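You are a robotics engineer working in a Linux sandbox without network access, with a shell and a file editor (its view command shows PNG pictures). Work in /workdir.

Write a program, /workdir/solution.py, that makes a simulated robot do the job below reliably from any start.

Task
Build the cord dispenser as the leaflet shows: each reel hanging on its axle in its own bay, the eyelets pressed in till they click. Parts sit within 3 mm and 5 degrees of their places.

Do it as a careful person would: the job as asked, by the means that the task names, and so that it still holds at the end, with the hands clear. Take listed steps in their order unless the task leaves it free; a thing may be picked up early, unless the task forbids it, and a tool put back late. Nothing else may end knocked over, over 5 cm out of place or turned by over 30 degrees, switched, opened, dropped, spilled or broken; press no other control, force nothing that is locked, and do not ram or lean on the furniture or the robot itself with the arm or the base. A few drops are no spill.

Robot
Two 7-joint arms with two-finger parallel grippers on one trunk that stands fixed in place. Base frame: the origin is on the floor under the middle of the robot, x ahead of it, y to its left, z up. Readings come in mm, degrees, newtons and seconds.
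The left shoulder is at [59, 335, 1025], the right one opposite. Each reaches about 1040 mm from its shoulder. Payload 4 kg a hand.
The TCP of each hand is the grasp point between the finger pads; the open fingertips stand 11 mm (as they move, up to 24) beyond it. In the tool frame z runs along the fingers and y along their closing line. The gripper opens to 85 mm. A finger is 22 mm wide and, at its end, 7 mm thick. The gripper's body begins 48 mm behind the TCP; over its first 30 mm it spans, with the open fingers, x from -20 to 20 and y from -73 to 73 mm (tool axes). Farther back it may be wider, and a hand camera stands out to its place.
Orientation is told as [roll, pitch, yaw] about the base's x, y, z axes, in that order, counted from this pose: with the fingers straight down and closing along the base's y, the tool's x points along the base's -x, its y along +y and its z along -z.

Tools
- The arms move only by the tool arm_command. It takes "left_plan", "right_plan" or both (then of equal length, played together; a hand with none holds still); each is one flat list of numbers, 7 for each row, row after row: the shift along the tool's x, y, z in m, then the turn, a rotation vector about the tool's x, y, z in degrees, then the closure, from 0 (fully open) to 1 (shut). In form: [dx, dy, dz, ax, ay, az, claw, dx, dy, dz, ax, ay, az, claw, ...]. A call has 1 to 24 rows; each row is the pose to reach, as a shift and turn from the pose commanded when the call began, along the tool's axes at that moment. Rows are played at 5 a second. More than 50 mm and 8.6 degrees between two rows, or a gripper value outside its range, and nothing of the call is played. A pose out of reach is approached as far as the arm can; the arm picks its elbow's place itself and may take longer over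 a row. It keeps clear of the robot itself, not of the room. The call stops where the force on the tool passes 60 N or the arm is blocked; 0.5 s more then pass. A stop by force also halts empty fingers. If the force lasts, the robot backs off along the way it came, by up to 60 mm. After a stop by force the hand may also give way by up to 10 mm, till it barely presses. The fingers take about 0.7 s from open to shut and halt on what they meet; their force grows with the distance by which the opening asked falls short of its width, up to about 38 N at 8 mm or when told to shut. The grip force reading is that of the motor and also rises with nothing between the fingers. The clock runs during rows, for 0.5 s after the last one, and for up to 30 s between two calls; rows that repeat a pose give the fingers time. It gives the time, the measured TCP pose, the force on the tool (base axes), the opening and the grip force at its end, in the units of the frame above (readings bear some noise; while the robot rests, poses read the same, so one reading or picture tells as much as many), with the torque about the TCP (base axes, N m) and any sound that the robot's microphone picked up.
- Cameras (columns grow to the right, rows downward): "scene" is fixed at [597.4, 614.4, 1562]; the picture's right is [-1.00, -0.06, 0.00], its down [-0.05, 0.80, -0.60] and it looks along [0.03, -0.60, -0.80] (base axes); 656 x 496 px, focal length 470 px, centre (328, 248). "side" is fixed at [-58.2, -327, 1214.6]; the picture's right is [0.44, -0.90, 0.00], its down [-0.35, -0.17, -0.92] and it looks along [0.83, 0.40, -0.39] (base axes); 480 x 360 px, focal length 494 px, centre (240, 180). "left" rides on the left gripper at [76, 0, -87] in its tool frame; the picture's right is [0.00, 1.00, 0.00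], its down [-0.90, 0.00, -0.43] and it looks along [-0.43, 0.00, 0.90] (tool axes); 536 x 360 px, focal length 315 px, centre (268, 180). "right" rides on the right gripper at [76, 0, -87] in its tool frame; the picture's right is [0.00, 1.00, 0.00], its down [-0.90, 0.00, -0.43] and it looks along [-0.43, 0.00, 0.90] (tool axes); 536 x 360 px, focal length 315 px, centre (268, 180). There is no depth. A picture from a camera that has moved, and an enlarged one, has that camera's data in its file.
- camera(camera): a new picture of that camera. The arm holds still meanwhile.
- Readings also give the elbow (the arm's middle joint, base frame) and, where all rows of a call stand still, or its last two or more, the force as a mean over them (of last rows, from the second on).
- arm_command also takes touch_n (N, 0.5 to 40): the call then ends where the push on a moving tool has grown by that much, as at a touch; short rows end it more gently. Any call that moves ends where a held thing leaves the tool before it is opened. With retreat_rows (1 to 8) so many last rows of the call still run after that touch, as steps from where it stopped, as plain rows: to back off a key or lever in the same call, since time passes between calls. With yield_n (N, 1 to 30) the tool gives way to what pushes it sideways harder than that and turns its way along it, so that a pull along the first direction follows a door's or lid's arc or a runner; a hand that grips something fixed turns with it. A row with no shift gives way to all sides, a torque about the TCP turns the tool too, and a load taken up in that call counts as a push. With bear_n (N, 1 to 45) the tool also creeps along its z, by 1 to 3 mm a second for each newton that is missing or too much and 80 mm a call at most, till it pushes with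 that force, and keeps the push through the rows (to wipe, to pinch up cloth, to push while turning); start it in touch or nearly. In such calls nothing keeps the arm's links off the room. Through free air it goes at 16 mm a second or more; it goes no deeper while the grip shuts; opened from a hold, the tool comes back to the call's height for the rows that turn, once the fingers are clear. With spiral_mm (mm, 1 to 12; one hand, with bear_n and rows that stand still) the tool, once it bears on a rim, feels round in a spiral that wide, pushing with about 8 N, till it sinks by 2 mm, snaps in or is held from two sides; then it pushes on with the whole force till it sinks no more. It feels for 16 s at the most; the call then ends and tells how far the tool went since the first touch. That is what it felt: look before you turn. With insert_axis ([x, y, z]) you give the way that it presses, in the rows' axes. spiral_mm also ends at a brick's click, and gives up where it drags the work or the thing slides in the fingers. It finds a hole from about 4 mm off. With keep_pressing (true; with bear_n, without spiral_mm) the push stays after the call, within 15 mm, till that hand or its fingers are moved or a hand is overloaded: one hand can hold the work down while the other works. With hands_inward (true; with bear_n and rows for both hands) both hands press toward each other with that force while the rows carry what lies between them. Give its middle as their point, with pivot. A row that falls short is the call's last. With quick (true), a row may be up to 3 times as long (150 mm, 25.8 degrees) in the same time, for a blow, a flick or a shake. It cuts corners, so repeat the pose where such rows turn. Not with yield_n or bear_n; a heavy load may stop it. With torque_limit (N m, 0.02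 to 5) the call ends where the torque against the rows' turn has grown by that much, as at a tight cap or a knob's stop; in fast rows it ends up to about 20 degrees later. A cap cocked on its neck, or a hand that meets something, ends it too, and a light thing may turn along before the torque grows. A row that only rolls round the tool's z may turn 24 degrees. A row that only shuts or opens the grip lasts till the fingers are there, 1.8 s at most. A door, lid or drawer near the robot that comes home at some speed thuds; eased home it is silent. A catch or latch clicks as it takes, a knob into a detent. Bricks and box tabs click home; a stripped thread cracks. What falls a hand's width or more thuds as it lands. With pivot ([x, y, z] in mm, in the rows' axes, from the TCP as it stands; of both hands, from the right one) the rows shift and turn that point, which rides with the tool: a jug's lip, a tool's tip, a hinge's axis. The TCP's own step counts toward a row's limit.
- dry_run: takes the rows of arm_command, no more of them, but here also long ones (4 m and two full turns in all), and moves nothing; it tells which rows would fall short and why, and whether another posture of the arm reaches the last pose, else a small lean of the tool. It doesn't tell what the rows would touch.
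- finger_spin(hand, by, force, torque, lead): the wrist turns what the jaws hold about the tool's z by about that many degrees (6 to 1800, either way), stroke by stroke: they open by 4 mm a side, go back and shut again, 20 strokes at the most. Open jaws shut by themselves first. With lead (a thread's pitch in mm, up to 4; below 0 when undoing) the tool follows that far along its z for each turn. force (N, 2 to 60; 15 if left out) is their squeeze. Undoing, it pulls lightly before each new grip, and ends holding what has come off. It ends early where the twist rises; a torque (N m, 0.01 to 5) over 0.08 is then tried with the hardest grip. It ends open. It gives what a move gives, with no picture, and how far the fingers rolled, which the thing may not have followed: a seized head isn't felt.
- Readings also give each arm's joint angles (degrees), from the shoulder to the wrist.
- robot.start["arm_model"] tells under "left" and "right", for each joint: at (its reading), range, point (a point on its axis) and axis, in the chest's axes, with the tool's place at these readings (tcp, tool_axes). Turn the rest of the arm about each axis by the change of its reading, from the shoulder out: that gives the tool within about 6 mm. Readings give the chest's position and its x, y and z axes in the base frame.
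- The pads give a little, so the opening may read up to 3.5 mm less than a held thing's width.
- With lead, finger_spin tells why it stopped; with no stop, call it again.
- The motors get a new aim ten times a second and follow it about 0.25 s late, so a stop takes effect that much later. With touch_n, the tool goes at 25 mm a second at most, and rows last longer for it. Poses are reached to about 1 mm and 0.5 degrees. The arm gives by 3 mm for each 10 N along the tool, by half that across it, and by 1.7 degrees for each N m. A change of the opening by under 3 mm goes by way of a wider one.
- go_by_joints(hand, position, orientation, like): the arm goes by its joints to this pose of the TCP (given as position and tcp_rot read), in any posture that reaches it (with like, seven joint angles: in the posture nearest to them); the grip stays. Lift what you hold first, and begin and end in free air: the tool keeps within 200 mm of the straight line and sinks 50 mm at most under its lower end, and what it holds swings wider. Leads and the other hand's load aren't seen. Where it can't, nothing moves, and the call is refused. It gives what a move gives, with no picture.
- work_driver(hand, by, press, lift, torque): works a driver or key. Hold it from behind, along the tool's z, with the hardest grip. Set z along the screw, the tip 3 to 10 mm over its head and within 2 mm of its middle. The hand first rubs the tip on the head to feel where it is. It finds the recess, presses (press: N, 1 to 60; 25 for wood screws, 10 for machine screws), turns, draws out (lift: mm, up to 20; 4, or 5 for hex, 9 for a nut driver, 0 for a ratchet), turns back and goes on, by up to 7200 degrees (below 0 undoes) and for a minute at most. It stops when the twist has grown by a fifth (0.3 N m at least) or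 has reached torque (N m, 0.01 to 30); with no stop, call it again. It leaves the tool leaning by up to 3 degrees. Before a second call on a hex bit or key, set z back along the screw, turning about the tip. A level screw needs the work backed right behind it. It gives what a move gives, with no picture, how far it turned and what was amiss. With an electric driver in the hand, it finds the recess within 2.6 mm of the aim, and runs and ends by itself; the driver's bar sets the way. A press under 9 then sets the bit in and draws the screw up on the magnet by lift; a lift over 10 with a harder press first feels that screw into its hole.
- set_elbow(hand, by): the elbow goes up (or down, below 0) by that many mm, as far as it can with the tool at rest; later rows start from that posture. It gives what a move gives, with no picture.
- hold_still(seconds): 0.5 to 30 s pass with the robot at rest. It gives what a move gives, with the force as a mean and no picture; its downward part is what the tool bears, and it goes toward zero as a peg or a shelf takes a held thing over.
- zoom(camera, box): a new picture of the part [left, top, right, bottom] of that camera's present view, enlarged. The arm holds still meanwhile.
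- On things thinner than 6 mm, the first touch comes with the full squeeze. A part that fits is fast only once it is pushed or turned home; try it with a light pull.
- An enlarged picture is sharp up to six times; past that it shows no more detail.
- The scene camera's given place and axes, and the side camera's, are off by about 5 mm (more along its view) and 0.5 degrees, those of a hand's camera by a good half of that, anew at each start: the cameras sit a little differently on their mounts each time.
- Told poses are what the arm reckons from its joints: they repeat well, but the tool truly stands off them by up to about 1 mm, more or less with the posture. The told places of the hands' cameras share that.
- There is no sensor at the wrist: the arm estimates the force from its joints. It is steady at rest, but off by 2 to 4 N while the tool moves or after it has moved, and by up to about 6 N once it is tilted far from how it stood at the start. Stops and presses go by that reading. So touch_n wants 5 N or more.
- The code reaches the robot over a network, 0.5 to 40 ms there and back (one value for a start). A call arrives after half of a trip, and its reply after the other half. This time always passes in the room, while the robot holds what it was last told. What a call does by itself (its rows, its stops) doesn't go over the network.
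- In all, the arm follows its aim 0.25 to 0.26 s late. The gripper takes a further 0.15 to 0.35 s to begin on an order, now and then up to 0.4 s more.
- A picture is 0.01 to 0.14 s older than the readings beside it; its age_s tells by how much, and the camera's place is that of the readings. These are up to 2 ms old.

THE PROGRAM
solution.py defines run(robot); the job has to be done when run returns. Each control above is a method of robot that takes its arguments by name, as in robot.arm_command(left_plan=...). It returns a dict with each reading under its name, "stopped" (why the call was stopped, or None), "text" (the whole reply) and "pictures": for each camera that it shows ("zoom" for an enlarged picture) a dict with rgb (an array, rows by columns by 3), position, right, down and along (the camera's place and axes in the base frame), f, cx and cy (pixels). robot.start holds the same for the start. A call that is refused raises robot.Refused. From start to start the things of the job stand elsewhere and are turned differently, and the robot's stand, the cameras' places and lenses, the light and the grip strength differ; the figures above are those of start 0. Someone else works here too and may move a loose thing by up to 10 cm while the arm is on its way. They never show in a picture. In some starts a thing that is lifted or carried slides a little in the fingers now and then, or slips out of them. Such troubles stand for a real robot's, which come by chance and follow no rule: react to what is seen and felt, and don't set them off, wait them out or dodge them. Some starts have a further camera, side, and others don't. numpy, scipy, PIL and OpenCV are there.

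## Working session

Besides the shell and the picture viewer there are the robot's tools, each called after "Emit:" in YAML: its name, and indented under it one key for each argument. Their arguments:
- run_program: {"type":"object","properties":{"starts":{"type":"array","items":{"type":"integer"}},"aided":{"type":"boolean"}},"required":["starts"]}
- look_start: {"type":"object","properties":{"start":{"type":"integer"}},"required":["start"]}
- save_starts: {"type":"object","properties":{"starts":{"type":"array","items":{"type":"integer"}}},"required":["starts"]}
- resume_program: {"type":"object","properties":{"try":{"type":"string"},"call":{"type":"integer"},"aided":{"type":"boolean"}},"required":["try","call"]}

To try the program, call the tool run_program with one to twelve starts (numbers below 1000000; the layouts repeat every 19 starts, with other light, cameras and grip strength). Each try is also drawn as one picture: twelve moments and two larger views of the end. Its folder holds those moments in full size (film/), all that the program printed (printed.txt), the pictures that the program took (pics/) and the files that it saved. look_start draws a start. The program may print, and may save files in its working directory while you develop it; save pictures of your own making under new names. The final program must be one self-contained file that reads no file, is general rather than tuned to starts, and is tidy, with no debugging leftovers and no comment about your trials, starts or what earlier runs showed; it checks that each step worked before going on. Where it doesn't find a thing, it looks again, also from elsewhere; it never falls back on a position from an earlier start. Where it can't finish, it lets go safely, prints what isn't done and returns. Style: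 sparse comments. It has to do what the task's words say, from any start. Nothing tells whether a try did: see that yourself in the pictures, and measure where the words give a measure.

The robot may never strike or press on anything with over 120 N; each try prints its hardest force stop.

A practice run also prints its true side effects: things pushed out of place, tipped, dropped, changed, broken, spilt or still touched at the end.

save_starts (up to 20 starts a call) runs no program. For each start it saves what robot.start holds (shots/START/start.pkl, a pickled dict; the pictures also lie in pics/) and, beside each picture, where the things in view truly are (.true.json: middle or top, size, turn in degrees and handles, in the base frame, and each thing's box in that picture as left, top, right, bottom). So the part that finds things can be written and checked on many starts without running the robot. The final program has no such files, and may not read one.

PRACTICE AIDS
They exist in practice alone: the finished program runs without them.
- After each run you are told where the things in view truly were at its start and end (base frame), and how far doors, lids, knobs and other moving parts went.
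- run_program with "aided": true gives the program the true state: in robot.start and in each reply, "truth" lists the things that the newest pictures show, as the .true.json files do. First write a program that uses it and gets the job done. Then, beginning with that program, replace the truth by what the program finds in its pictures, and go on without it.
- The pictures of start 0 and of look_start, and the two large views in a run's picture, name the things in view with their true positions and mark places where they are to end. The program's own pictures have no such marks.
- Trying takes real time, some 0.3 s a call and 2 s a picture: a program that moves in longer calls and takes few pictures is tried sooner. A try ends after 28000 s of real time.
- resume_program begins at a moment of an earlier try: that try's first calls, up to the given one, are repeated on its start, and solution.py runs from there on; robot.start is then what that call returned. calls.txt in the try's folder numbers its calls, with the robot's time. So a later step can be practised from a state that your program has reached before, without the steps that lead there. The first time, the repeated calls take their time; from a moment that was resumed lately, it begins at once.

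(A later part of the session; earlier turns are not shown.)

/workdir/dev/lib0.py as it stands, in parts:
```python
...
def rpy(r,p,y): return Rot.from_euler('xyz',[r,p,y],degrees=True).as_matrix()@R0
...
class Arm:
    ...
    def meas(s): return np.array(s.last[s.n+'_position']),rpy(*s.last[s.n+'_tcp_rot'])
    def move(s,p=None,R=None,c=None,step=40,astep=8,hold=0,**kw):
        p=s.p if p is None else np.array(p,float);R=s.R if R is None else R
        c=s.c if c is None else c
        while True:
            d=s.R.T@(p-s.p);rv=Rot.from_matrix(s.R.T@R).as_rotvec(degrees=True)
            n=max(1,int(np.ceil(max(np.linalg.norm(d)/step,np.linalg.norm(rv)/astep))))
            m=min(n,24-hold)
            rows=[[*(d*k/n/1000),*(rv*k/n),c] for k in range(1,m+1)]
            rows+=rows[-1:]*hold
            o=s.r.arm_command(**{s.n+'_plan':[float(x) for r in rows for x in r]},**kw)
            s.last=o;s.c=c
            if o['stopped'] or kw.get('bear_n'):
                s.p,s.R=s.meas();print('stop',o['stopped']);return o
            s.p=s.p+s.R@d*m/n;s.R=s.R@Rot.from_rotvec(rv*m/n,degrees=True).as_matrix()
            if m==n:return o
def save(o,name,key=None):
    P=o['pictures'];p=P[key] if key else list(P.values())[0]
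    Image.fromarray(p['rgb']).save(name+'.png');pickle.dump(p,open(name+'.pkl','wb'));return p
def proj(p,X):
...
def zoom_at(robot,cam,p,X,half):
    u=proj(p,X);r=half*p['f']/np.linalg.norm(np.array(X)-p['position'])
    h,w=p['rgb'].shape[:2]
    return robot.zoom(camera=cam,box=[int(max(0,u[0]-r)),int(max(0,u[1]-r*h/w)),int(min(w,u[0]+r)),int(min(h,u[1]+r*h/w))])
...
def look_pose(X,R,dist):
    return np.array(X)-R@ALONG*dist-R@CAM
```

Emit:
run_program:
  starts: [0]
  aided: true

```text
start 0: the program ran to its end; ended at 37 s after 49 calls; force stops 1, the hardest at 68 N; side effects: cd cheek1 is still touched; picture: runs/003_start0/film.png
truly, at the start (base frame, mm): dispenser base middle [717.0, 20.0, 750.0], turned -87.0 degrees; side cheek middle [617.0, 215.0, 775.0], turned -102.0 degrees; side cheek middle [611.0, 274.0, 775.0], turned -87.0 degrees; side cheek middle [861.0, 216.0, 775.0], turned -83.0 degrees; side cheek middle [864.0, 268.0, 775.0], turned -96.0 degrees; steel axle middle [623.0, -275.0, 761.0], turned -176.0 degrees; red reel middle [638.0, -178.0, 776.0], turned -177.0 degrees; steel axle middle [678.0, -271.0, 761.0], turned -176.0 degrees; yellow reel middle [722.0, -173.0, 776.0], turned -177.0 degrees; steel axle middle [733.0, -267.0, 761.0], turned -176.0 degrees; blue reel middle [553.0, -183.0, 776.0], turned -177.0 degrees; guide rail middle [528.0, 57.0, 759.0], turned -94.0 degrees; tie rail middle [582.0, 53.0, 757.0], turned -94.0 degrees; cord eyelet middle [649.0, 411.0, 755.0], turned -115.0 degrees; cord eyelet middle [695.0, 391.0, 755.0], turned -115.0 degrees; cord eyelet middle [740.0, 370.0, 755.0], turned -115.0 degrees
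truly, at the end (base frame, mm): dispenser base middle [725.0, 10.0, 750.0], turned -89.0 degrees; side cheek middle [629.0, 149.0, 760.0], turned -93.0 degrees; side cheek middle [619.0, 204.0, 760.0], turned -86.0 degrees; side cheek middle [861.0, 216.0, 775.0], turned -83.0 degrees; side cheek middle [864.0, 268.0, 775.0], turned -96.0 degrees; steel axle middle [623.0, -275.0, 761.0], turned -176.0 degrees; red reel middle [638.0, -178.0, 776.0], turned -177.0 degrees; steel axle middle [678.0, -271.0, 761.0], turned -176.0 degrees; yellow reel middle [722.0, -173.0, 776.0], turned -177.0 degrees; steel axle middle [733.0, -267.0, 761.0], turned -176.0 degrees; blue reel middle [553.0, -183.0, 776.0], turned -177.0 degrees; guide rail middle [527.0, 56.0, 759.0], turned -96.0 degrees; tie rail middle [591.0, 28.0, 767.0], turned -97.0 degrees; cord eyelet middle [649.0, 411.0, 755.0], turned -115.0 degrees; cord eyelet middle [695.0, 391.0, 755.0], turned -115.0 degrees; cord eyelet middle [740.0, 370.0, 755.0], turned -115.0 degrees
0 [699.8, -166.7, 995.5] [ 689.01461547 -220.          949.05044853]
1 [490.3, -166.9, 865.8] [ 447.22283528 -220.          904.20712452]
2 [492.8, -169.0, 866.5] [ 660.         -412.77716472  904.20712452]
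3 [447.1, 157.7, 1004.1] [439.26874091  20.         948.71775556]
4 [621.0, 156.2, 984.9] [688.80814963  20.         969.05166279]
5 [575.1, 381.2, 977.8] [644.01461547 245.         969.05044853]
6 [617.4, 458.6, 970.4] [724.01461547 391.         949.05044853]
7 [609.9, 480.1, 962.7] [660.         573.18816419 888.51109653]
stop stopped in row 9 (left hand): the force on the tool passed its limit at 68 N (the readings are from after the stop); the commanded pose is now the measured one
8 [631.3, 260.2, 786.1] [631.3 260.2 786.1]
```

```bash
cd /workdir; cat > dev/mont.py <<'E'
import sys,glob
from PIL import Image
out,cols,rot=sys.argv[1],int(sys.argv[2]),sys.argv[3]
fs=sys.argv[4:]
sc=1
if ':' in rot: rot,sc=rot.split(':');sc=float(sc)
ims=[Image.open(f).convert('RGB').rotate(int(rot)) for f in fs]
ims=[i.resize((int(i.width*sc),int(i.height*sc)),Image.LANCZOS) for i in ims]
w=max(i.width for i in ims);h=max(i.height for i in ims)
M=Image.new('RGB',(w*cols,h*((len(ims)+cols-1)//cols)))
for i,im in enumerate(ims): M.paste(im,((i%cols)*w,(i//cols)*h))
M.save(out)
E
d=$(ls -d runs/*|tail -1); python3 dev/mont.py pics/a.png 3 180 $d/p[1-9].png
```

```text
(no output)
```

View /workdir/pics/a.png

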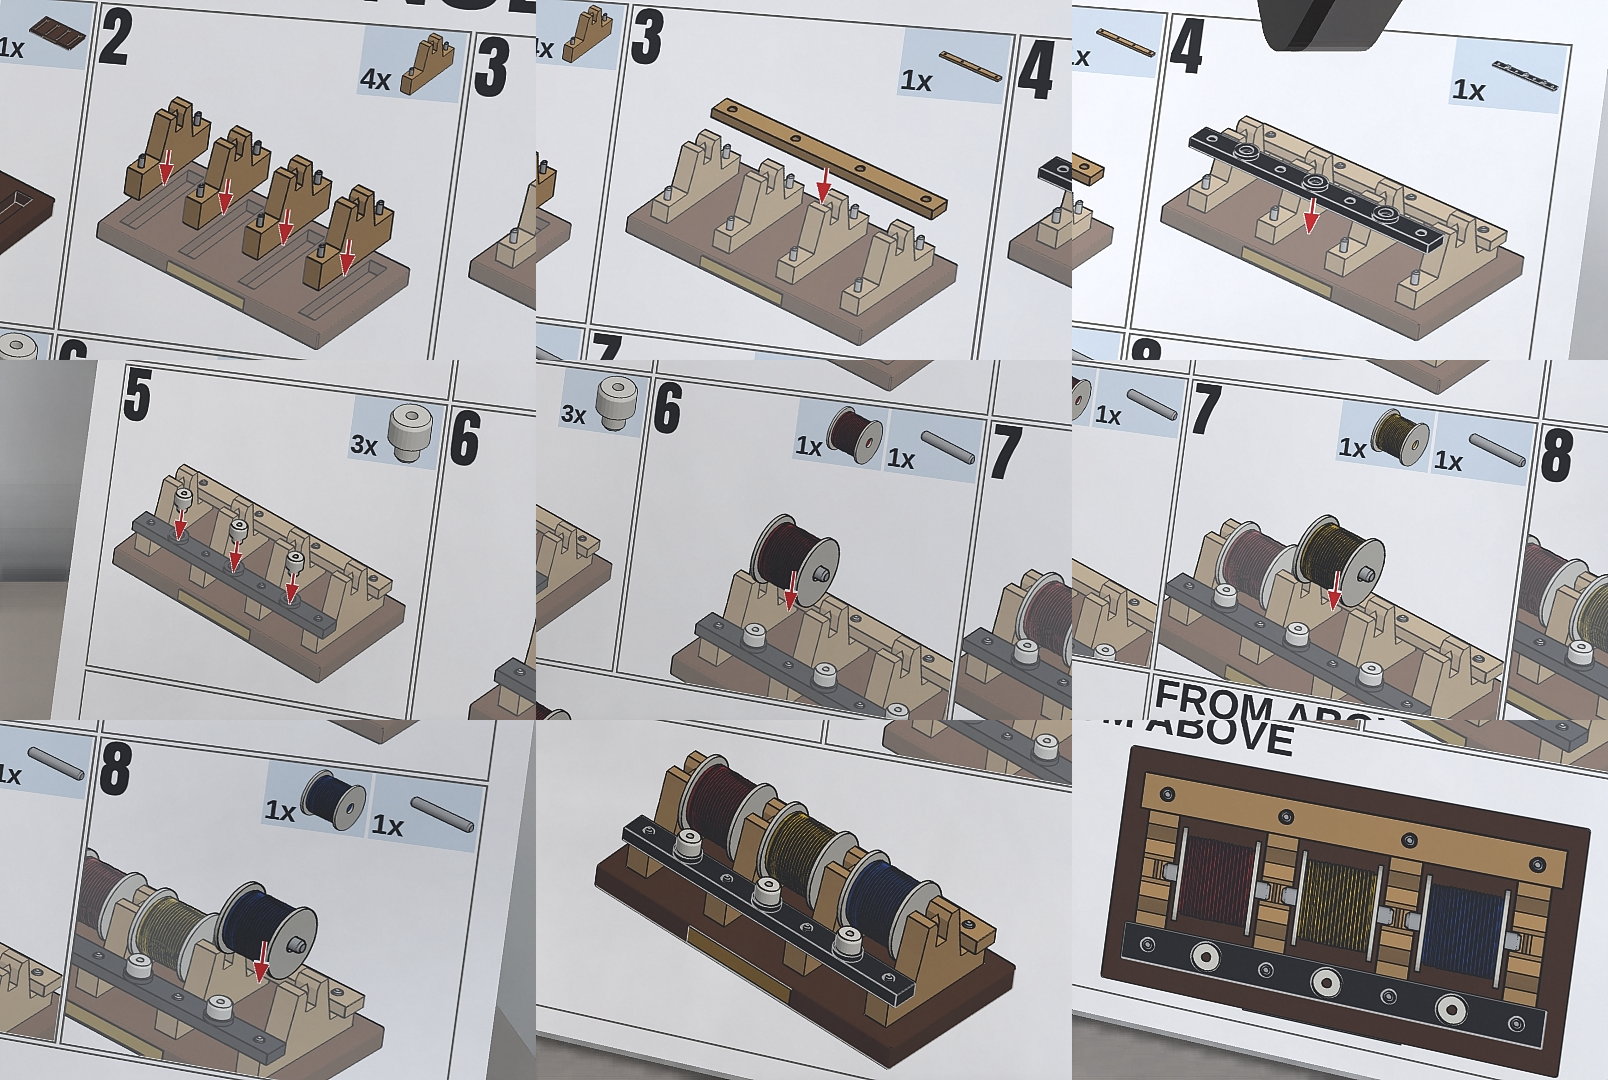

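```bash
cd /workdir; python3 - <<'E'
import re
s=open('dev/lib0.py').read()
s=s.replace("""            s.p=s.p+s.R@d*m/n""","""            ex=[l for l in o['text'].split('\\n') if not l.startswith(('left_','right_','chest','time_s','left joints','right joints'))]
            if ex: print('TEXT',ex)
            s.p=s.p+s.R@d*m/n""")
s=s.replace("""            if m==n:return o""","""            if np.linalg.norm(s.meas()[0]-s.p)>4:
                print('short',s.meas()[0],s.p);s.p,s.R=s.meas();return o
            if m==n:return o""")
s+='''
def wrist_d(n,p,R): return np.linalg.norm(np.array(p)-309.5*R[:,2]-[59,335 if n=='left' else -335,1025])
'''
open('dev/lib0.py','w').write(s)
E
cat dev/lib0.py > solution.py; cat >> solution.py <<'E'
V=[('right',[660,-220,760],(0,5,0),300,[([638,-178,776],60),([678,-271,761],90)]),
('right',[640,-220,760],(0,-40,0),380,[([553,-183,776],60),([623,-275,761],60)]),
('right',[660,-220,760],(0,25,-90),330,[([638,-178,776],70),([678,-271,761],90)]),
('left',[660,20,760],(0,-30,0),420,[([650,20,750],100),([540,57,759],70)]),
('left',[660,20,760],(0,0,0),320,[([717,20,760],150),([550,57,759],130),([550,57,759],60)]),
('left',[615,245,780],(0,15,0),300,[([611,274,790],100)]),
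('left',[695,391,760],(0,5,10),300,[([695,391,760],40)]),
('left',[611,245,775],(0,-45,0),420,[([611,245,775],70)]),
('left',[630,300,775],(0,-30,90),400,[([611,274,775],70),([617,215,775],70),([695,391,755],35)]),
('left',[680,30,760],(0,25,90),330,[([717,20,760],100),([717,120,760],70)]),
]
def run(robot):
    A=dict(left=Arm(robot,'left'),right=Arm(robot,'right'))
    A['left'].move([450,400,1100])
    for k,(n,X,e,dist,zs) in enumerate(V):
        a=A[n];R=rpy(*e)
        if k==3:
            A['right'].move([450,-450,1150],rpy(0,0,-30))
            ps=robot.start['pictures']
            for j,(Y,h) in enumerate([([611,274,775],90),([695,391,755],90),([660,-220,770],130)]): save(zoom_at(robot,'scene',ps['scene'],Y,h),f's{j}')
            for j,(Y,h) in enumerate([([553,-183,776],70),([660,-275,761],70),([550,55,757],100)]): save(zoom_at(robot,'side',ps['side'],Y,h),f's{j+3}')
        P=look_pose(X,R,dist)
        a.move(P+[0,0,40],R);a.move(P,R,hold=2)
        p=save(robot.camera(camera=n),f'v{k}');print(k,a.last[n+'_position'],a.p,a.last[n+'_joint angles'])
        for j,(Y,h) in enumerate(zs): save(zoom_at(robot,n,p,Y,h),f'v{k}_{j}')
if __name__=='__main__':
    for n,X,e,d,_ in V: P=look_pose(X,rpy(*e),d);print(P,wrist_d(n,P,rpy(*e)))
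E
python3 solution.py
```

```text
[ 622.60575855 -220.          947.57289438] 644.4554699247101
[ 408.06616284 -220.          899.2553711 ] 219.453854717252
[ 660.         -248.70491671  979.05226992] 646.6819515732222
[422.76628142  20.         960.02085384] 429.1205306526283
[597.76  20.   961.64] 670.8742335192193
[610.74555239 245.         971.21668252] 683.6981545064717
[658.1738611  384.50655812 947.57289438] 669.177250328112
[330.08061797 245.         906.80470401] 144.77348926456307
[630.          79.26874091 963.71775556] 732.9955723756534
[680.          58.70491671 979.05226992] 679.5774748887987
```

Emit:
run_program:
  starts: [0]
  aided: true

```text
start 0: the program ran to its end; ended at 51 s after 57 calls; force stops 0; side effects: none; picture: runs/004_start0/film.png
truly, at the start (base frame, mm): dispenser base middle [717.0, 20.0, 750.0], turned -87.0 degrees; side cheek middle [617.0, 215.0, 775.0], turned -102.0 degrees; side cheek middle [611.0, 274.0, 775.0], turned -87.0 degrees; side cheek middle [861.0, 216.0, 775.0], turned -83.0 degrees; side cheek middle [864.0, 268.0, 775.0], turned -96.0 degrees; steel axle middle [623.0, -275.0, 761.0], turned -176.0 degrees; red reel middle [638.0, -178.0, 776.0], turned -177.0 degrees; steel axle middle [678.0, -271.0, 761.0], turned -176.0 degrees; yellow reel middle [722.0, -173.0, 776.0], turned -177.0 degrees; steel axle middle [733.0, -267.0, 761.0], turned -176.0 degrees; blue reel middle [553.0, -183.0, 776.0], turned -177.0 degrees; guide rail middle [528.0, 57.0, 759.0], turned -94.0 degrees; tie rail middle [582.0, 53.0, 757.0], turned -94.0 degrees; cord eyelet middle [649.0, 411.0, 755.0], turned -115.0 degrees; cord eyelet middle [695.0, 391.0, 755.0], turned -115.0 degrees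; cord eyelet middle [740.0, 370.0, 755.0], turned -115.0 degrees
truly, at the end (base frame, mm): dispenser base middle [717.0, 20.0, 750.0], turned -87.0 degrees; side cheek middle [617.0, 215.0, 775.0], turned -102.0 degrees; side cheek middle [611.0, 274.0, 775.0], turned -87.0 degrees; side cheek middle [861.0, 216.0, 775.0], turned -83.0 degrees; side cheek middle [864.0, 268.0, 775.0], turned -96.0 degrees; steel axle middle [623.0, -275.0, 761.0], turned -176.0 degrees; red reel middle [638.0, -178.0, 776.0], turned -177.0 degrees; steel axle middle [678.0, -271.0, 761.0], turned -176.0 degrees; yellow reel middle [722.0, -173.0, 776.0], turned -177.0 degrees; steel axle middle [733.0, -267.0, 761.0], turned -176.0 degrees; blue reel middle [553.0, -183.0, 776.0], turned -177.0 degrees; guide rail middle [528.0, 57.0, 759.0], turned -94.0 degrees; tie rail middle [582.0, 53.0, 757.0], turned -94.0 degrees; cord eyelet middle [649.0, 411.0, 755.0], turned -115.0 degrees; cord eyelet middle [695.0, 391.0, 755.0], turned -115.0 degrees; cord eyelet middle [740.0, 370.0, 755.0], turned -115.0 degrees
0 [622.5, -220.2, 948.1] [ 622.60575855 -220.          947.57289438] [-5.1, 49.2, -37.7, 57.7, 25.6, 85.5, 153.8]
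TEXT ['right hand out of reach, approached as far as the arm can: row 1 (row 1: joint 4 at its end (1 is at the shoulder); short by 34.0 mm and 0.0 degrees)']
short [ 408. -220.  933.] [ 408.06616284 -220.          899.2553711 ]
1 [408.0, -220.0, 933.0] [ 408. -220.  933.] [-12.5, 9.4, -53.9, 145.0, 98.2, 31.9, 51.3]
2 [660.6, -247.3, 978.6] [ 660.         -248.70491671  979.05226992] [-24.2, 53.9, -52.9, 55.6, 15.8, 79.6, 76.3]
3 [423.3, 20.2, 960.1] [422.76628142  20.         960.02085384] [21.5, 24.9, -46.7, 109.7, 59.0, 54.5, 79.5]
4 [597.9, 20.0, 961.1] [597.76  20.   961.64] [12.2, 56.0, -54.8, 49.0, 42.7, 90.2, 129.9]
5 [610.8, 244.9, 971.9] [610.74555239 245.         971.21668252] [-8.5, 59.1, -58.1, 43.1, 39.9, 106.9, 151.7]
6 [658.7, 384.7, 947.4] [658.1738611  384.50655812 947.57289438] [-23.0, 58.5, -57.0, 47.9, 43.6, 95.1, 154.7]
TEXT ['left hand out of reach, approached as far as the arm can: row 8 (row 8: joint 4 at its end (1 is at the shoulder); short by 25.0 mm and 4.0 degrees)']
short [389.9 269.8 947.1] [330.08061797 245.         946.80470401]
TEXT ['left hand out of reach, approached as far as the arm can: row 1 (row 1: joint 4 at its end (1 is at the shoulder); short by 38.0 mm and 5.0 degrees)']
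short [390.  269.8 947.1] [330.08061797 245.         906.80470401]
7 [390.0, 269.8, 947.1] [390.  269.8 947.1] [-91.4, 6.9, -114.9, 145.0, 80.8, 19.7, 82.0]
TEXT ['left hand out of reach, approached as far as the arm can: row 12 (row 12: joint 6 at its end (1 is at the shoulder); short by 6.0 mm and 2.0 degrees)']
short [ 624.5   82.1 1002.5] [ 630.           79.26874091 1003.71775556]
8 [630.4, 79.7, 963.5] [630.          79.26874091 963.71775556] [-142.0, -68.1, -138.2, 14.8, -10.3, 112.8, 70.5]
9 [680.1, 58.8, 978.2] [680.          58.70491671 979.05226992] [-156.8, -53.5, -142.0, 45.3, -54.5, 89.5, 93.4]
```

```bash
cd /workdir; d=$(ls -d runs/*|tail -1); python3 dev/mont.py pics/a.png 3 0 $d/s[0-5].png; python3 dev/mont.py pics/b.png 4 180 $d/v*_*.png
```

```text
(no output)
```

View /workdir/pics/a.png

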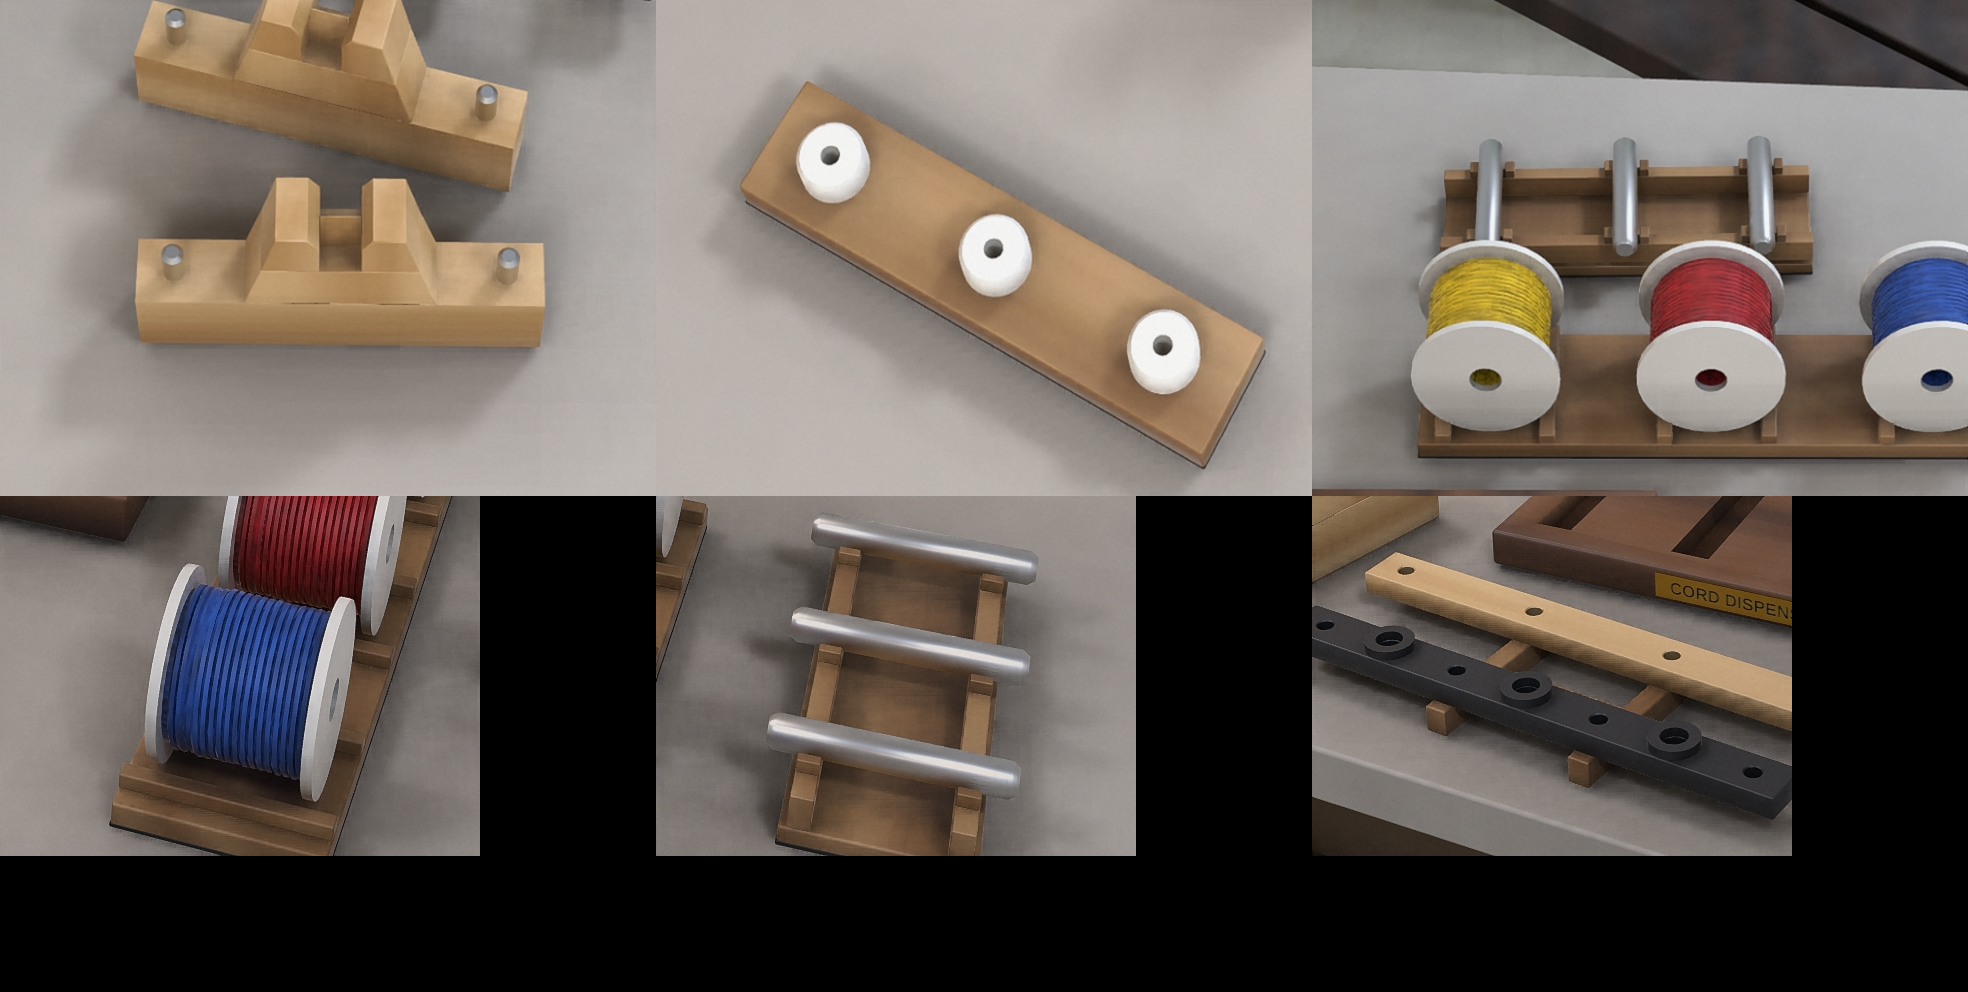

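View /workdir/pics/b.png

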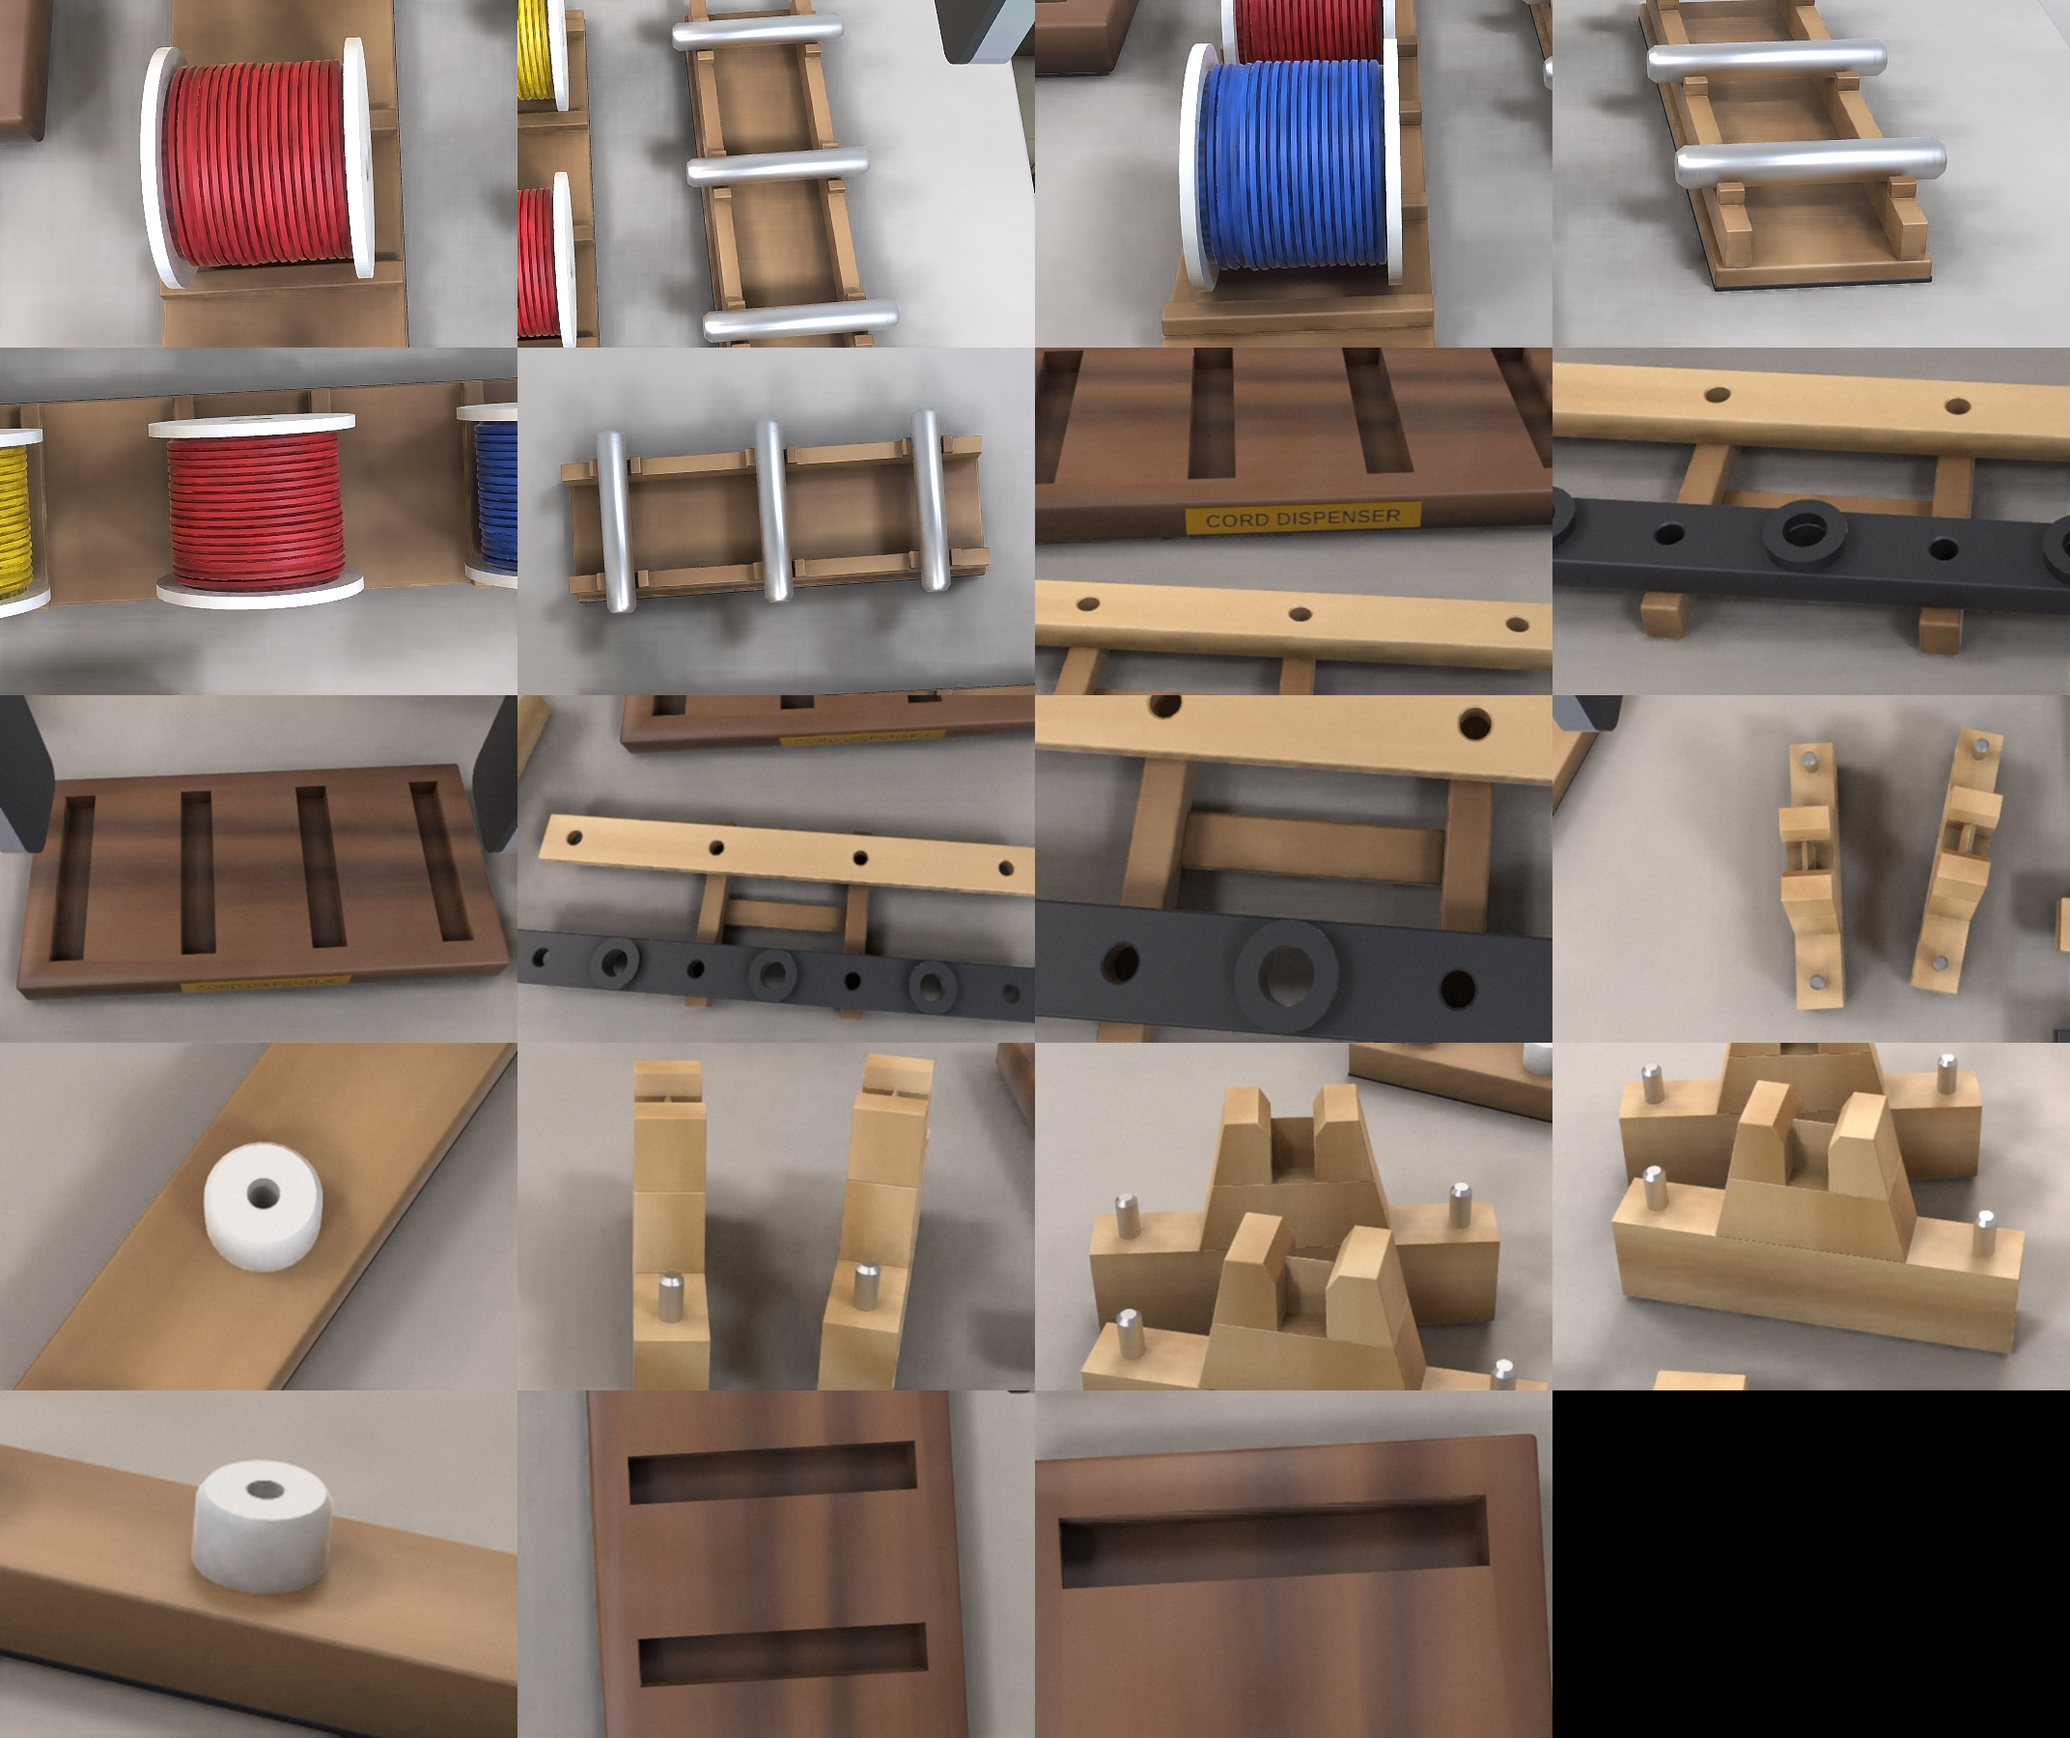

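```bash
cd /workdir; cat > dev/meas.py <<'E'
import pickle,numpy as np,glob
np.set_printoptions(precision=1,suppress=True,linewidth=150)
d='runs/004_start0/'
names=sorted(glob.glob(d+'v*_*.pkl'))
def ray(mx,my):
    x,y=mx*2144/2100,my*1800/1763
    i=int(y//360)*4+int(x//536);p=pickle.load(open(names[i],'rb'))
    u,v=536-x%536,360-y%360
    return p['position'],p['along']+p['right']*(u-p['cx'])/p['f']+p['down']*(v-p['cy'])/p['f']
def rays(mx,my):
    i=int(my//496)*3+int(mx//656);p=pickle.load(open(d+f's{i}.pkl','rb'))
    u,v=mx%656,my%496
    return p['position'],p['along']+p['right']*(u-p['cx'])/p['f']+p['down']*(v-p['cy'])/p['f']
def on(t,c,yaw,ax,val,pts,ray=ray):
    a=np.radians(yaw);R=np.array([[np.cos(a),-np.sin(a),0],[np.sin(a),np.cos(a),0],[0,0,1]])
    out=[]
    for q in pts:
        o,r=ray(*q);o=R.T@(o-c);r=R.T@r;out.append(o+r*(val-o[ax])/r[ax])
    print(t,*out)
on('cheek',[617,215,740],-102,0,9,[(1646,1314),(2041,1372),(1636,1240),(2049,1295),(1742,1254),(1932,1280),(1813,1202),(1856,1208),(1810,1154),(1856,1161),(1765,1133),(1797,1138),(1871,1149),(1904,1154)])
on('pin',[617,215,740],-102,0,0,[(1678,1188),(2015,1235),(1668,1205),(1691,1205),(1840,1138)])
on('slot',[717,20,740],-87,2,20,[(637,1478),(927,1462),(930,1510),(640,1526),(648,1664),(938,1647),(941,1693),(651,1711)])
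on('slot2',[717,20,740],-87,2,20,[(1074,1541),(1507,1517),(1511,1587),(1078,1611),(1557,1456)])
on('tie',[582,53,740],-94,2,22,[(583,849),(727,859),(873,870),(1021,881),(558,826),(547,869),(1480,734),(1514,734)])
on('guide',[528,57,740],-94,2,22,[(1117,976),(1155,976),(1461,1003),(1497,1003)])
on('boss',[528,57,740],-94,2,26,[(1253,990),(1359,990),(1277,990),(1336,990)])
on('reel',[638,-178,776],3,2,0,[(151,436),(360,426),(159,600),(369,590),(171,520),(347,512),(151,429),(152,441),(160,606)])
on('flange',[638,-178,776],3,1,23,[(1637,377),(1786,377),(1695,378),(1727,378)],rays)
on('axle',[678,-271,761],4,2,0,[(778,426),(791,610),(770,520),(799,518),(618,437),(937,415)])
on('axrack',[678,-271,761],4,2,-5,[(569,472),(571,489),(577,584),(579,600),(996,440),(1005,571)])
on('stops',[678,-271,761],4,2,-2,[(640,464),(650,479),(648,579),(657,595),(598,467),(607,481)])
on('eye',[695,391,740],0,2,24.5,[(211,1212),(323,1212),(250,1211),(283,1211)])
on('eye side',[695,391,740],0,1,-9,[(265,1543),(265,1615)])
E
python3 dev/meas.py; python3 - <<'E'
import json,numpy as np
for s in range(19):
    T={};seen=set()
    for c in ('scene','left','right','side'):
        for t in json.load(open(f'/workdir/shots/{s}/pics/000_{c}.true.json'))['things']:
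            k=(t['name'],tuple(t['centre']))
            if k in seen: continue
            seen.add(k); T.setdefault(t['name'],[]).append((int(t['centre'][0]),int(t['centre'][1]),int(t['yaw'])))
    b=T['dispenser base'][0];a=np.radians(b[2]+90);n=np.array([np.cos(a),np.sin(a)])
    print(s,b,[int((np.array(b[:2])-[59,y])@n+45) for y in(335,-335)],'ck',[c[2] for c in T['side cheek']],max(c[0] for c in T['side cheek']),'ax',T['steel axle'][1],'reel',T['red reel'][0],T['yellow reel'][0][0],'tie',T['tie rail'][0],'eye',T['cord eyelet'][1])
E
python3 dev/mont.py pics/a.png 3 0 shots/{1,2,3}/pics/000_{left,right}.png
```

```text
cheek [  9.  -54.    1.1] [ 9.  57.3  3.6] [  9.  -53.5  29.4] [ 9.  57.3 32.2] [  9.  -23.7  30.2] [ 9.  27.3 31.3] [ 9.  -3.5 52.1] [ 9.   7.6 52.2] [ 9.  -3.8 67.6] [ 9.   7.8 67.4] [  9.  -14.9  72.3] [ 9.  -6.9 72.1] [ 9.  11.6 71.8] [ 9.  19.7 71.6]
pin [  0.  -43.6  42. ] [ 0.  47.  42.5] [  0.  -47.1  35.3] [  0.  -40.5  36.5] [ 0.   1.5 66.5]
slot [-44.2 -54.2  20. ] [-44.2  56.4  20. ] [-25.9  56.5  20. ] [-25.8 -54.1  20. ] [ 26.7 -53.9  20. ] [26.3 56.5 20. ] [43.8 56.7 20. ] [ 44.5 -53.7  20. ]
slot2 [-114.2  -54.5   20. ] [-114.3   56.5   20. ] [-96.3  56.5  20. ] [-96.2 -54.4  20. ] [-129.3   70.2   20. ]
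tie [-105.2    1.5   22. ] [-34.6   1.4  22. ] [36.  1. 22.] [106.5   0.6  22. ] [-120.6   11.9   22. ] [-119.7   -9.1   22. ] [32.3  0.6 22. ] [39.9  1.1 22. ]
guide [-38.4   0.7  22. ] [-30.6   1.2  22. ] [32.5  0.4 22. ] [39.8  0.9 22. ]
boss [-9.5 -0.1 26. ] [11.8  1.4 26. ] [-4.7  0.2 26. ] [ 7.2  1.  26. ]
reel [ 27.8 -25.2   0. ] [-27.5 -25.2   0. ] [27.8 18.1  0. ] [-27.7  18.2   0. ] [23.6 -2.8  0. ] [-22.9  -2.6   0. ] [ 27.7 -27.    0. ] [ 27.6 -23.8   0. ] [27.6 19.7  0. ]
flange [21.8 23.  -7.2] [-34.3  23.   -7. ] [-0.  23.  -7.7] [-12.1  23.   -7.6]
axle [  0.4 -34.4   0. ] [ 0.1 28.3  0. ] [ 5.2 -2.7  0. ] [-4.7 -2.7  0. ] [ 54.8 -34.2   0. ] [-53.7 -34.7   0. ]
axrack [ 73.4 -24.6  -5. ] [ 73.1 -18.7  -5. ] [73.1 14.1 -5. ] [72.8 19.7 -5. ] [-74.1 -26.2  -5. ] [-74.2  19.2  -5. ]
stops [ 48.3 -25.   -2. ] [ 45.2 -19.7  -2. ] [48.1 14.4 -2. ] [45.4 20.  -2. ] [ 62.7 -24.9  -2. ] [ 59.9 -19.9  -2. ]
eye [ 0.2  7.  24.5] [ 3.1 -9.6 24.5] [ 1.4  1.3 24.5] [ 2.2 -3.6 24.5]
eye side [-1.2 -9.  25.3] [-0.4 -9.  14.5]
0 (717, 20, -87) [685, 720] ck [-102, -87, -83, -96] 864 ax (678, -271, -176) reel (638, -178, -177) 722 tie (582, 53, -94) eye (695, 391, -115)
1 (757, 37, -98) [777, 684] ck [-70, -91, -98, -96] 770 ax (731, -285, 169) reel (680, -179, -177) 765 tie (599, 13, -98) eye (714, 386, -79)
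2 (764, 43, -94) [768, 721] ck [-89, -88, -83, -95] 767 ax (663, -288, -166) reel (721, -160, -172) 805 tie (617, 29, -99) eye (648, 359, -111)
3 (730, 45, -94) [734, 687] ck [-92, -94, -79, -84] 820 ax (686, -294, -169) reel (625, -174, -173) 710 tie (586, 60, -83) eye (712, 371, -124)
4 (732, 47, -89) [712, 724] ck [-103, -82, -96, -94] 741 ax (640, -257, 178) reel (701, -169, 177) 786 tie (611, 15, -100) eye (633, 372, -73)
5 (741, 30, -104) [780, 618] ck [-76, -88, -82, -79] 748 ax (615, -291, 177) reel (669, -178, 173) 753 tie (611, 51, -90) eye (632, 374, -98)
6 (730, 27, -92) [726, 702] ck [-102, -100, -81, -71] 800 ax (641, -290, 153) reel (721, -180, 177) 806 tie (580, -7, -91) eye (679, 379, -60)
7 (723, 44, -94) [727, 680] ck [-100, -93, -89, -84] 838 ax (696, -295, 168) reel (670, -171, 179) 755 tie (610, 15, -88) eye (667, 334, -81)
8 (767, 32, -65) [558, 841] ck [-94, -92, -92, -91] 770 ax (669, -265, -177) reel (718, -181, 179) 803 tie (576, 59, -89) eye (672, 365, -64)
9 (764, 49, -86) [728, 775] ck [-101, -101, -85, -91] 783 ax (659, -270, 180) reel (625, -159, 171) 709 tie (614, 39, -88) eye (714, 344, -81)
10 (761, 32, -107) [804, 609] ck [-85, -84, -89, -83] 764 ax (713, -297, -172) reel (690, -171, 175) 775 tie (612, 12, -91) eye (632, 369, -96)
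11 (708, 50, -90) [694, 694] ck [-84, -93, -92, -113] 817 ax (686, -261, -153) reel (725, -145, -179) 810 tie (588, 29, -91) eye (714, 376, -74)
12 (735, 36, -89) [715, 727] ck [-100, -81, -94, -79] 888 ax (724, -301, -163) reel (681, -166, 172) 765 tie (581, 31, -91) eye (658, 377, -121)
13 (763, 15, -88) [737, 760] ck [-84, -101, -92, -117] 722 ax (707, -308, 175) reel (669, -182, 176) 754 tie (587, 20, -91) eye (675, 338, -89)
14 (748, 26, -92) [744, 720] ck [-91, -105, -83, -85] 762 ax (596, -292, 163) reel (631, -155, 178) 716 tie (607, 25, -87) eye (745, 388, -92)
15 (733, 43, -89) [713, 725] ck [-86, -84, -96, -85] 798 ax (642, -255, -153) reel (618, -144, 180) 703 tie (605, 60, -88) eye (704, 356, -87)
16 (732, 32, -88) [707, 730] ck [-90, -93, -87, -120] 825 ax (683, -300, 171) reel (712, -165, -173) 796 tie (622, 44, -87) eye (635, 344, -80)
17 (735, 35, -81) [665, 770] ck [-86, -90, -96, -84] 758 ax (624, -289, -154) reel (642, -179, 179) 727 tie (579, -1, -90) eye (769, 343, -76)
18 (750, 25, -102) [785, 646] ck [-87, -93, -88, -85] 778 ax (632, -297, -175) reel (686, -177, -174) 771 tie (612, 20, -92) eye (628, 340, -82)
```

View /workdir/pics/a.png

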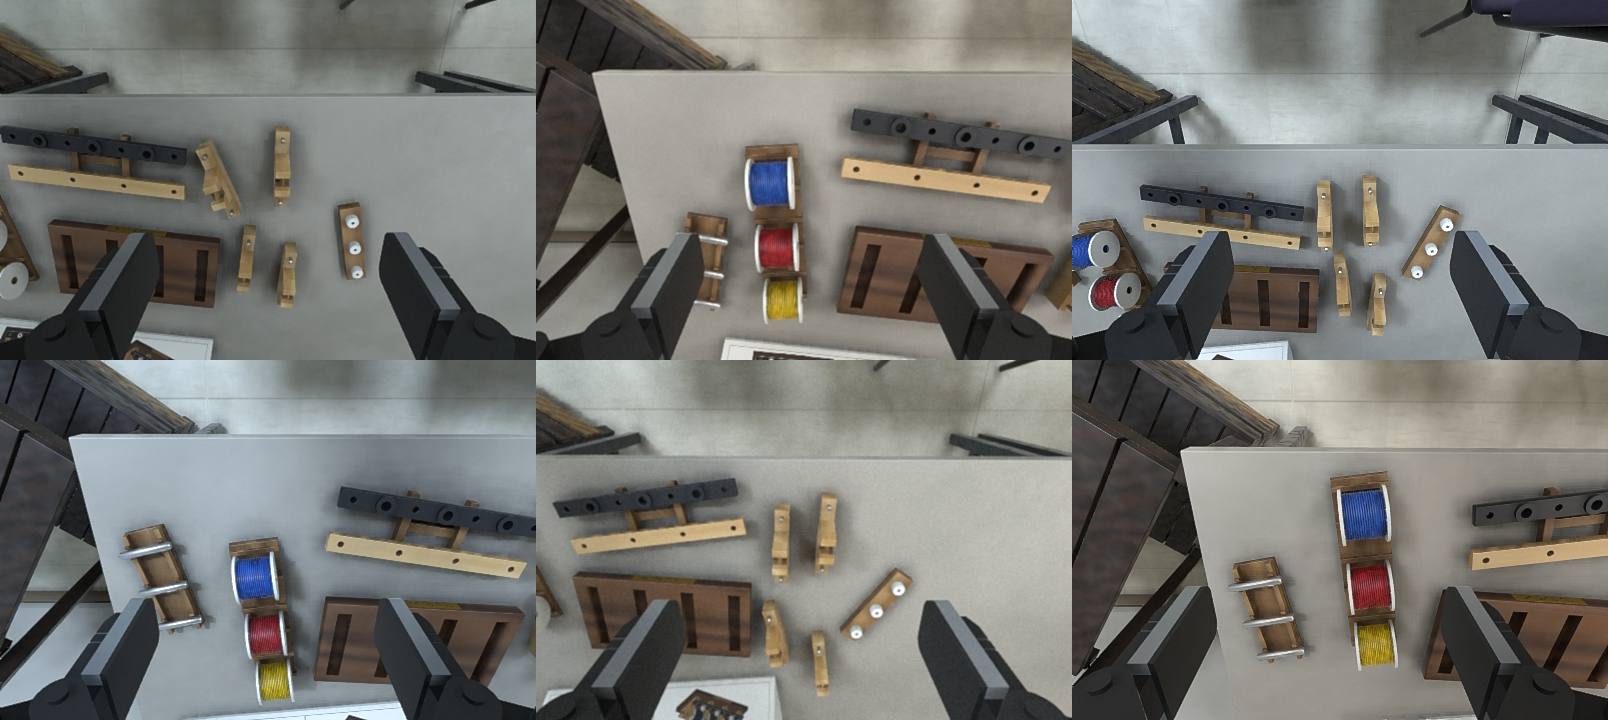

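```bash
cd /workdir; python3 - <<'E'
s=open('dev/lib0.py').read()
s=s.replace("Image.fromarray(p['rgb']).save(name+'.png');","p['o']={k:v for k,v in o.items() if k!='pictures'};Image.fromarray(p['rgb']).save(name+'.png');")
open('dev/lib0.py','w').write(s)
E
cat dev/lib0.py > solution.py; cat >> solution.py <<'E'
np.set_printoptions(precision=2,suppress=True,linewidth=150)
def settle(a,P,R,n=3):
    for i in range(n):
        p,r=a.meas();print('   err',p-P,Rot.from_matrix(r@R.T).as_rotvec(degrees=True),a.last[a.n+'_contact_force'])
        if i<n-1:
            a.p,a.R=p,r;a.move(P,R,hold=1)
def run(robot):
    A=dict(left=Arm(robot,'left'),right=Arm(robot,'right'))
    L,Rr=A['left'],A['right']
    Rr.move([450,-400,1100])
    B=[717,20,760]
    k=0
    for n,X,e,dist in [('left',B,(0,0,0),300),('left',[705,55,760],(0,-20,0),230),('left',B,(0,-25,0),400),('left',[700,40,760],(0,0,45),300),('left',[717,30,760],(0,15,90),320),('left',[717,70,760],(0,25,90),240)]:
        a=A[n];R=rpy(*e);P=look_pose(X,R,dist)
        a.move(P,R,hold=1);print(k,wrist_d(n,P,R),a.last[n+'_joint angles']);settle(a,P,R,4)
        p=save(robot.camera(camera=n),f'c{k}');k+=1
        q,r=a.meas();print('cam',r.T@(p['position']-q),r.T@p['along']*1000,r.T@p['right']*1000)
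        save(robot.zoom(camera=n,box=[134,90,402,270]),f'c{k}');k+=1
    L.move([600,380,1000],rpy(0,-10,20),hold=1)
    for j,(c,b) in enumerate([(0,[20,215,200,335]),(0,[340,215,520,335]),(.5,[134,180,402,360]),(.75,[178,200,358,320]),(1,[178,200,358,320])]):
        L.move(c=c,hold=3);print(c,L.last['left_finger_gap'],L.last['left_grip_force'],L.last['left_position'])
        save(robot.zoom(camera='left',box=b),f'f{j}')
    L.move([560,100,1000],rpy(0,0,0),hold=1)
    R=rpy(0,-50,60);Rr.move([450,-330,1100],rpy(0,-30,0));print(robot.go_by_joints(hand='right',position=list(look_pose([560,100,1030],R,380)),orientation=[0,-50,60])['text'])
    j=0
    for yaw in (60,-30+180):
      for c in (1,.6,0):
        L.move(R=rpy(0,0,yaw),c=c,hold=3);print(c,L.last['left_finger_gap'])
        p=robot.camera(camera='right')['pictures']['right'] if j==0 else p
        save(zoom_at(robot,'right',p,[560,100,1030 if c else 1060],100 if c else 170),f'g{j}');j+=1
E
```

```text
(no output)
```

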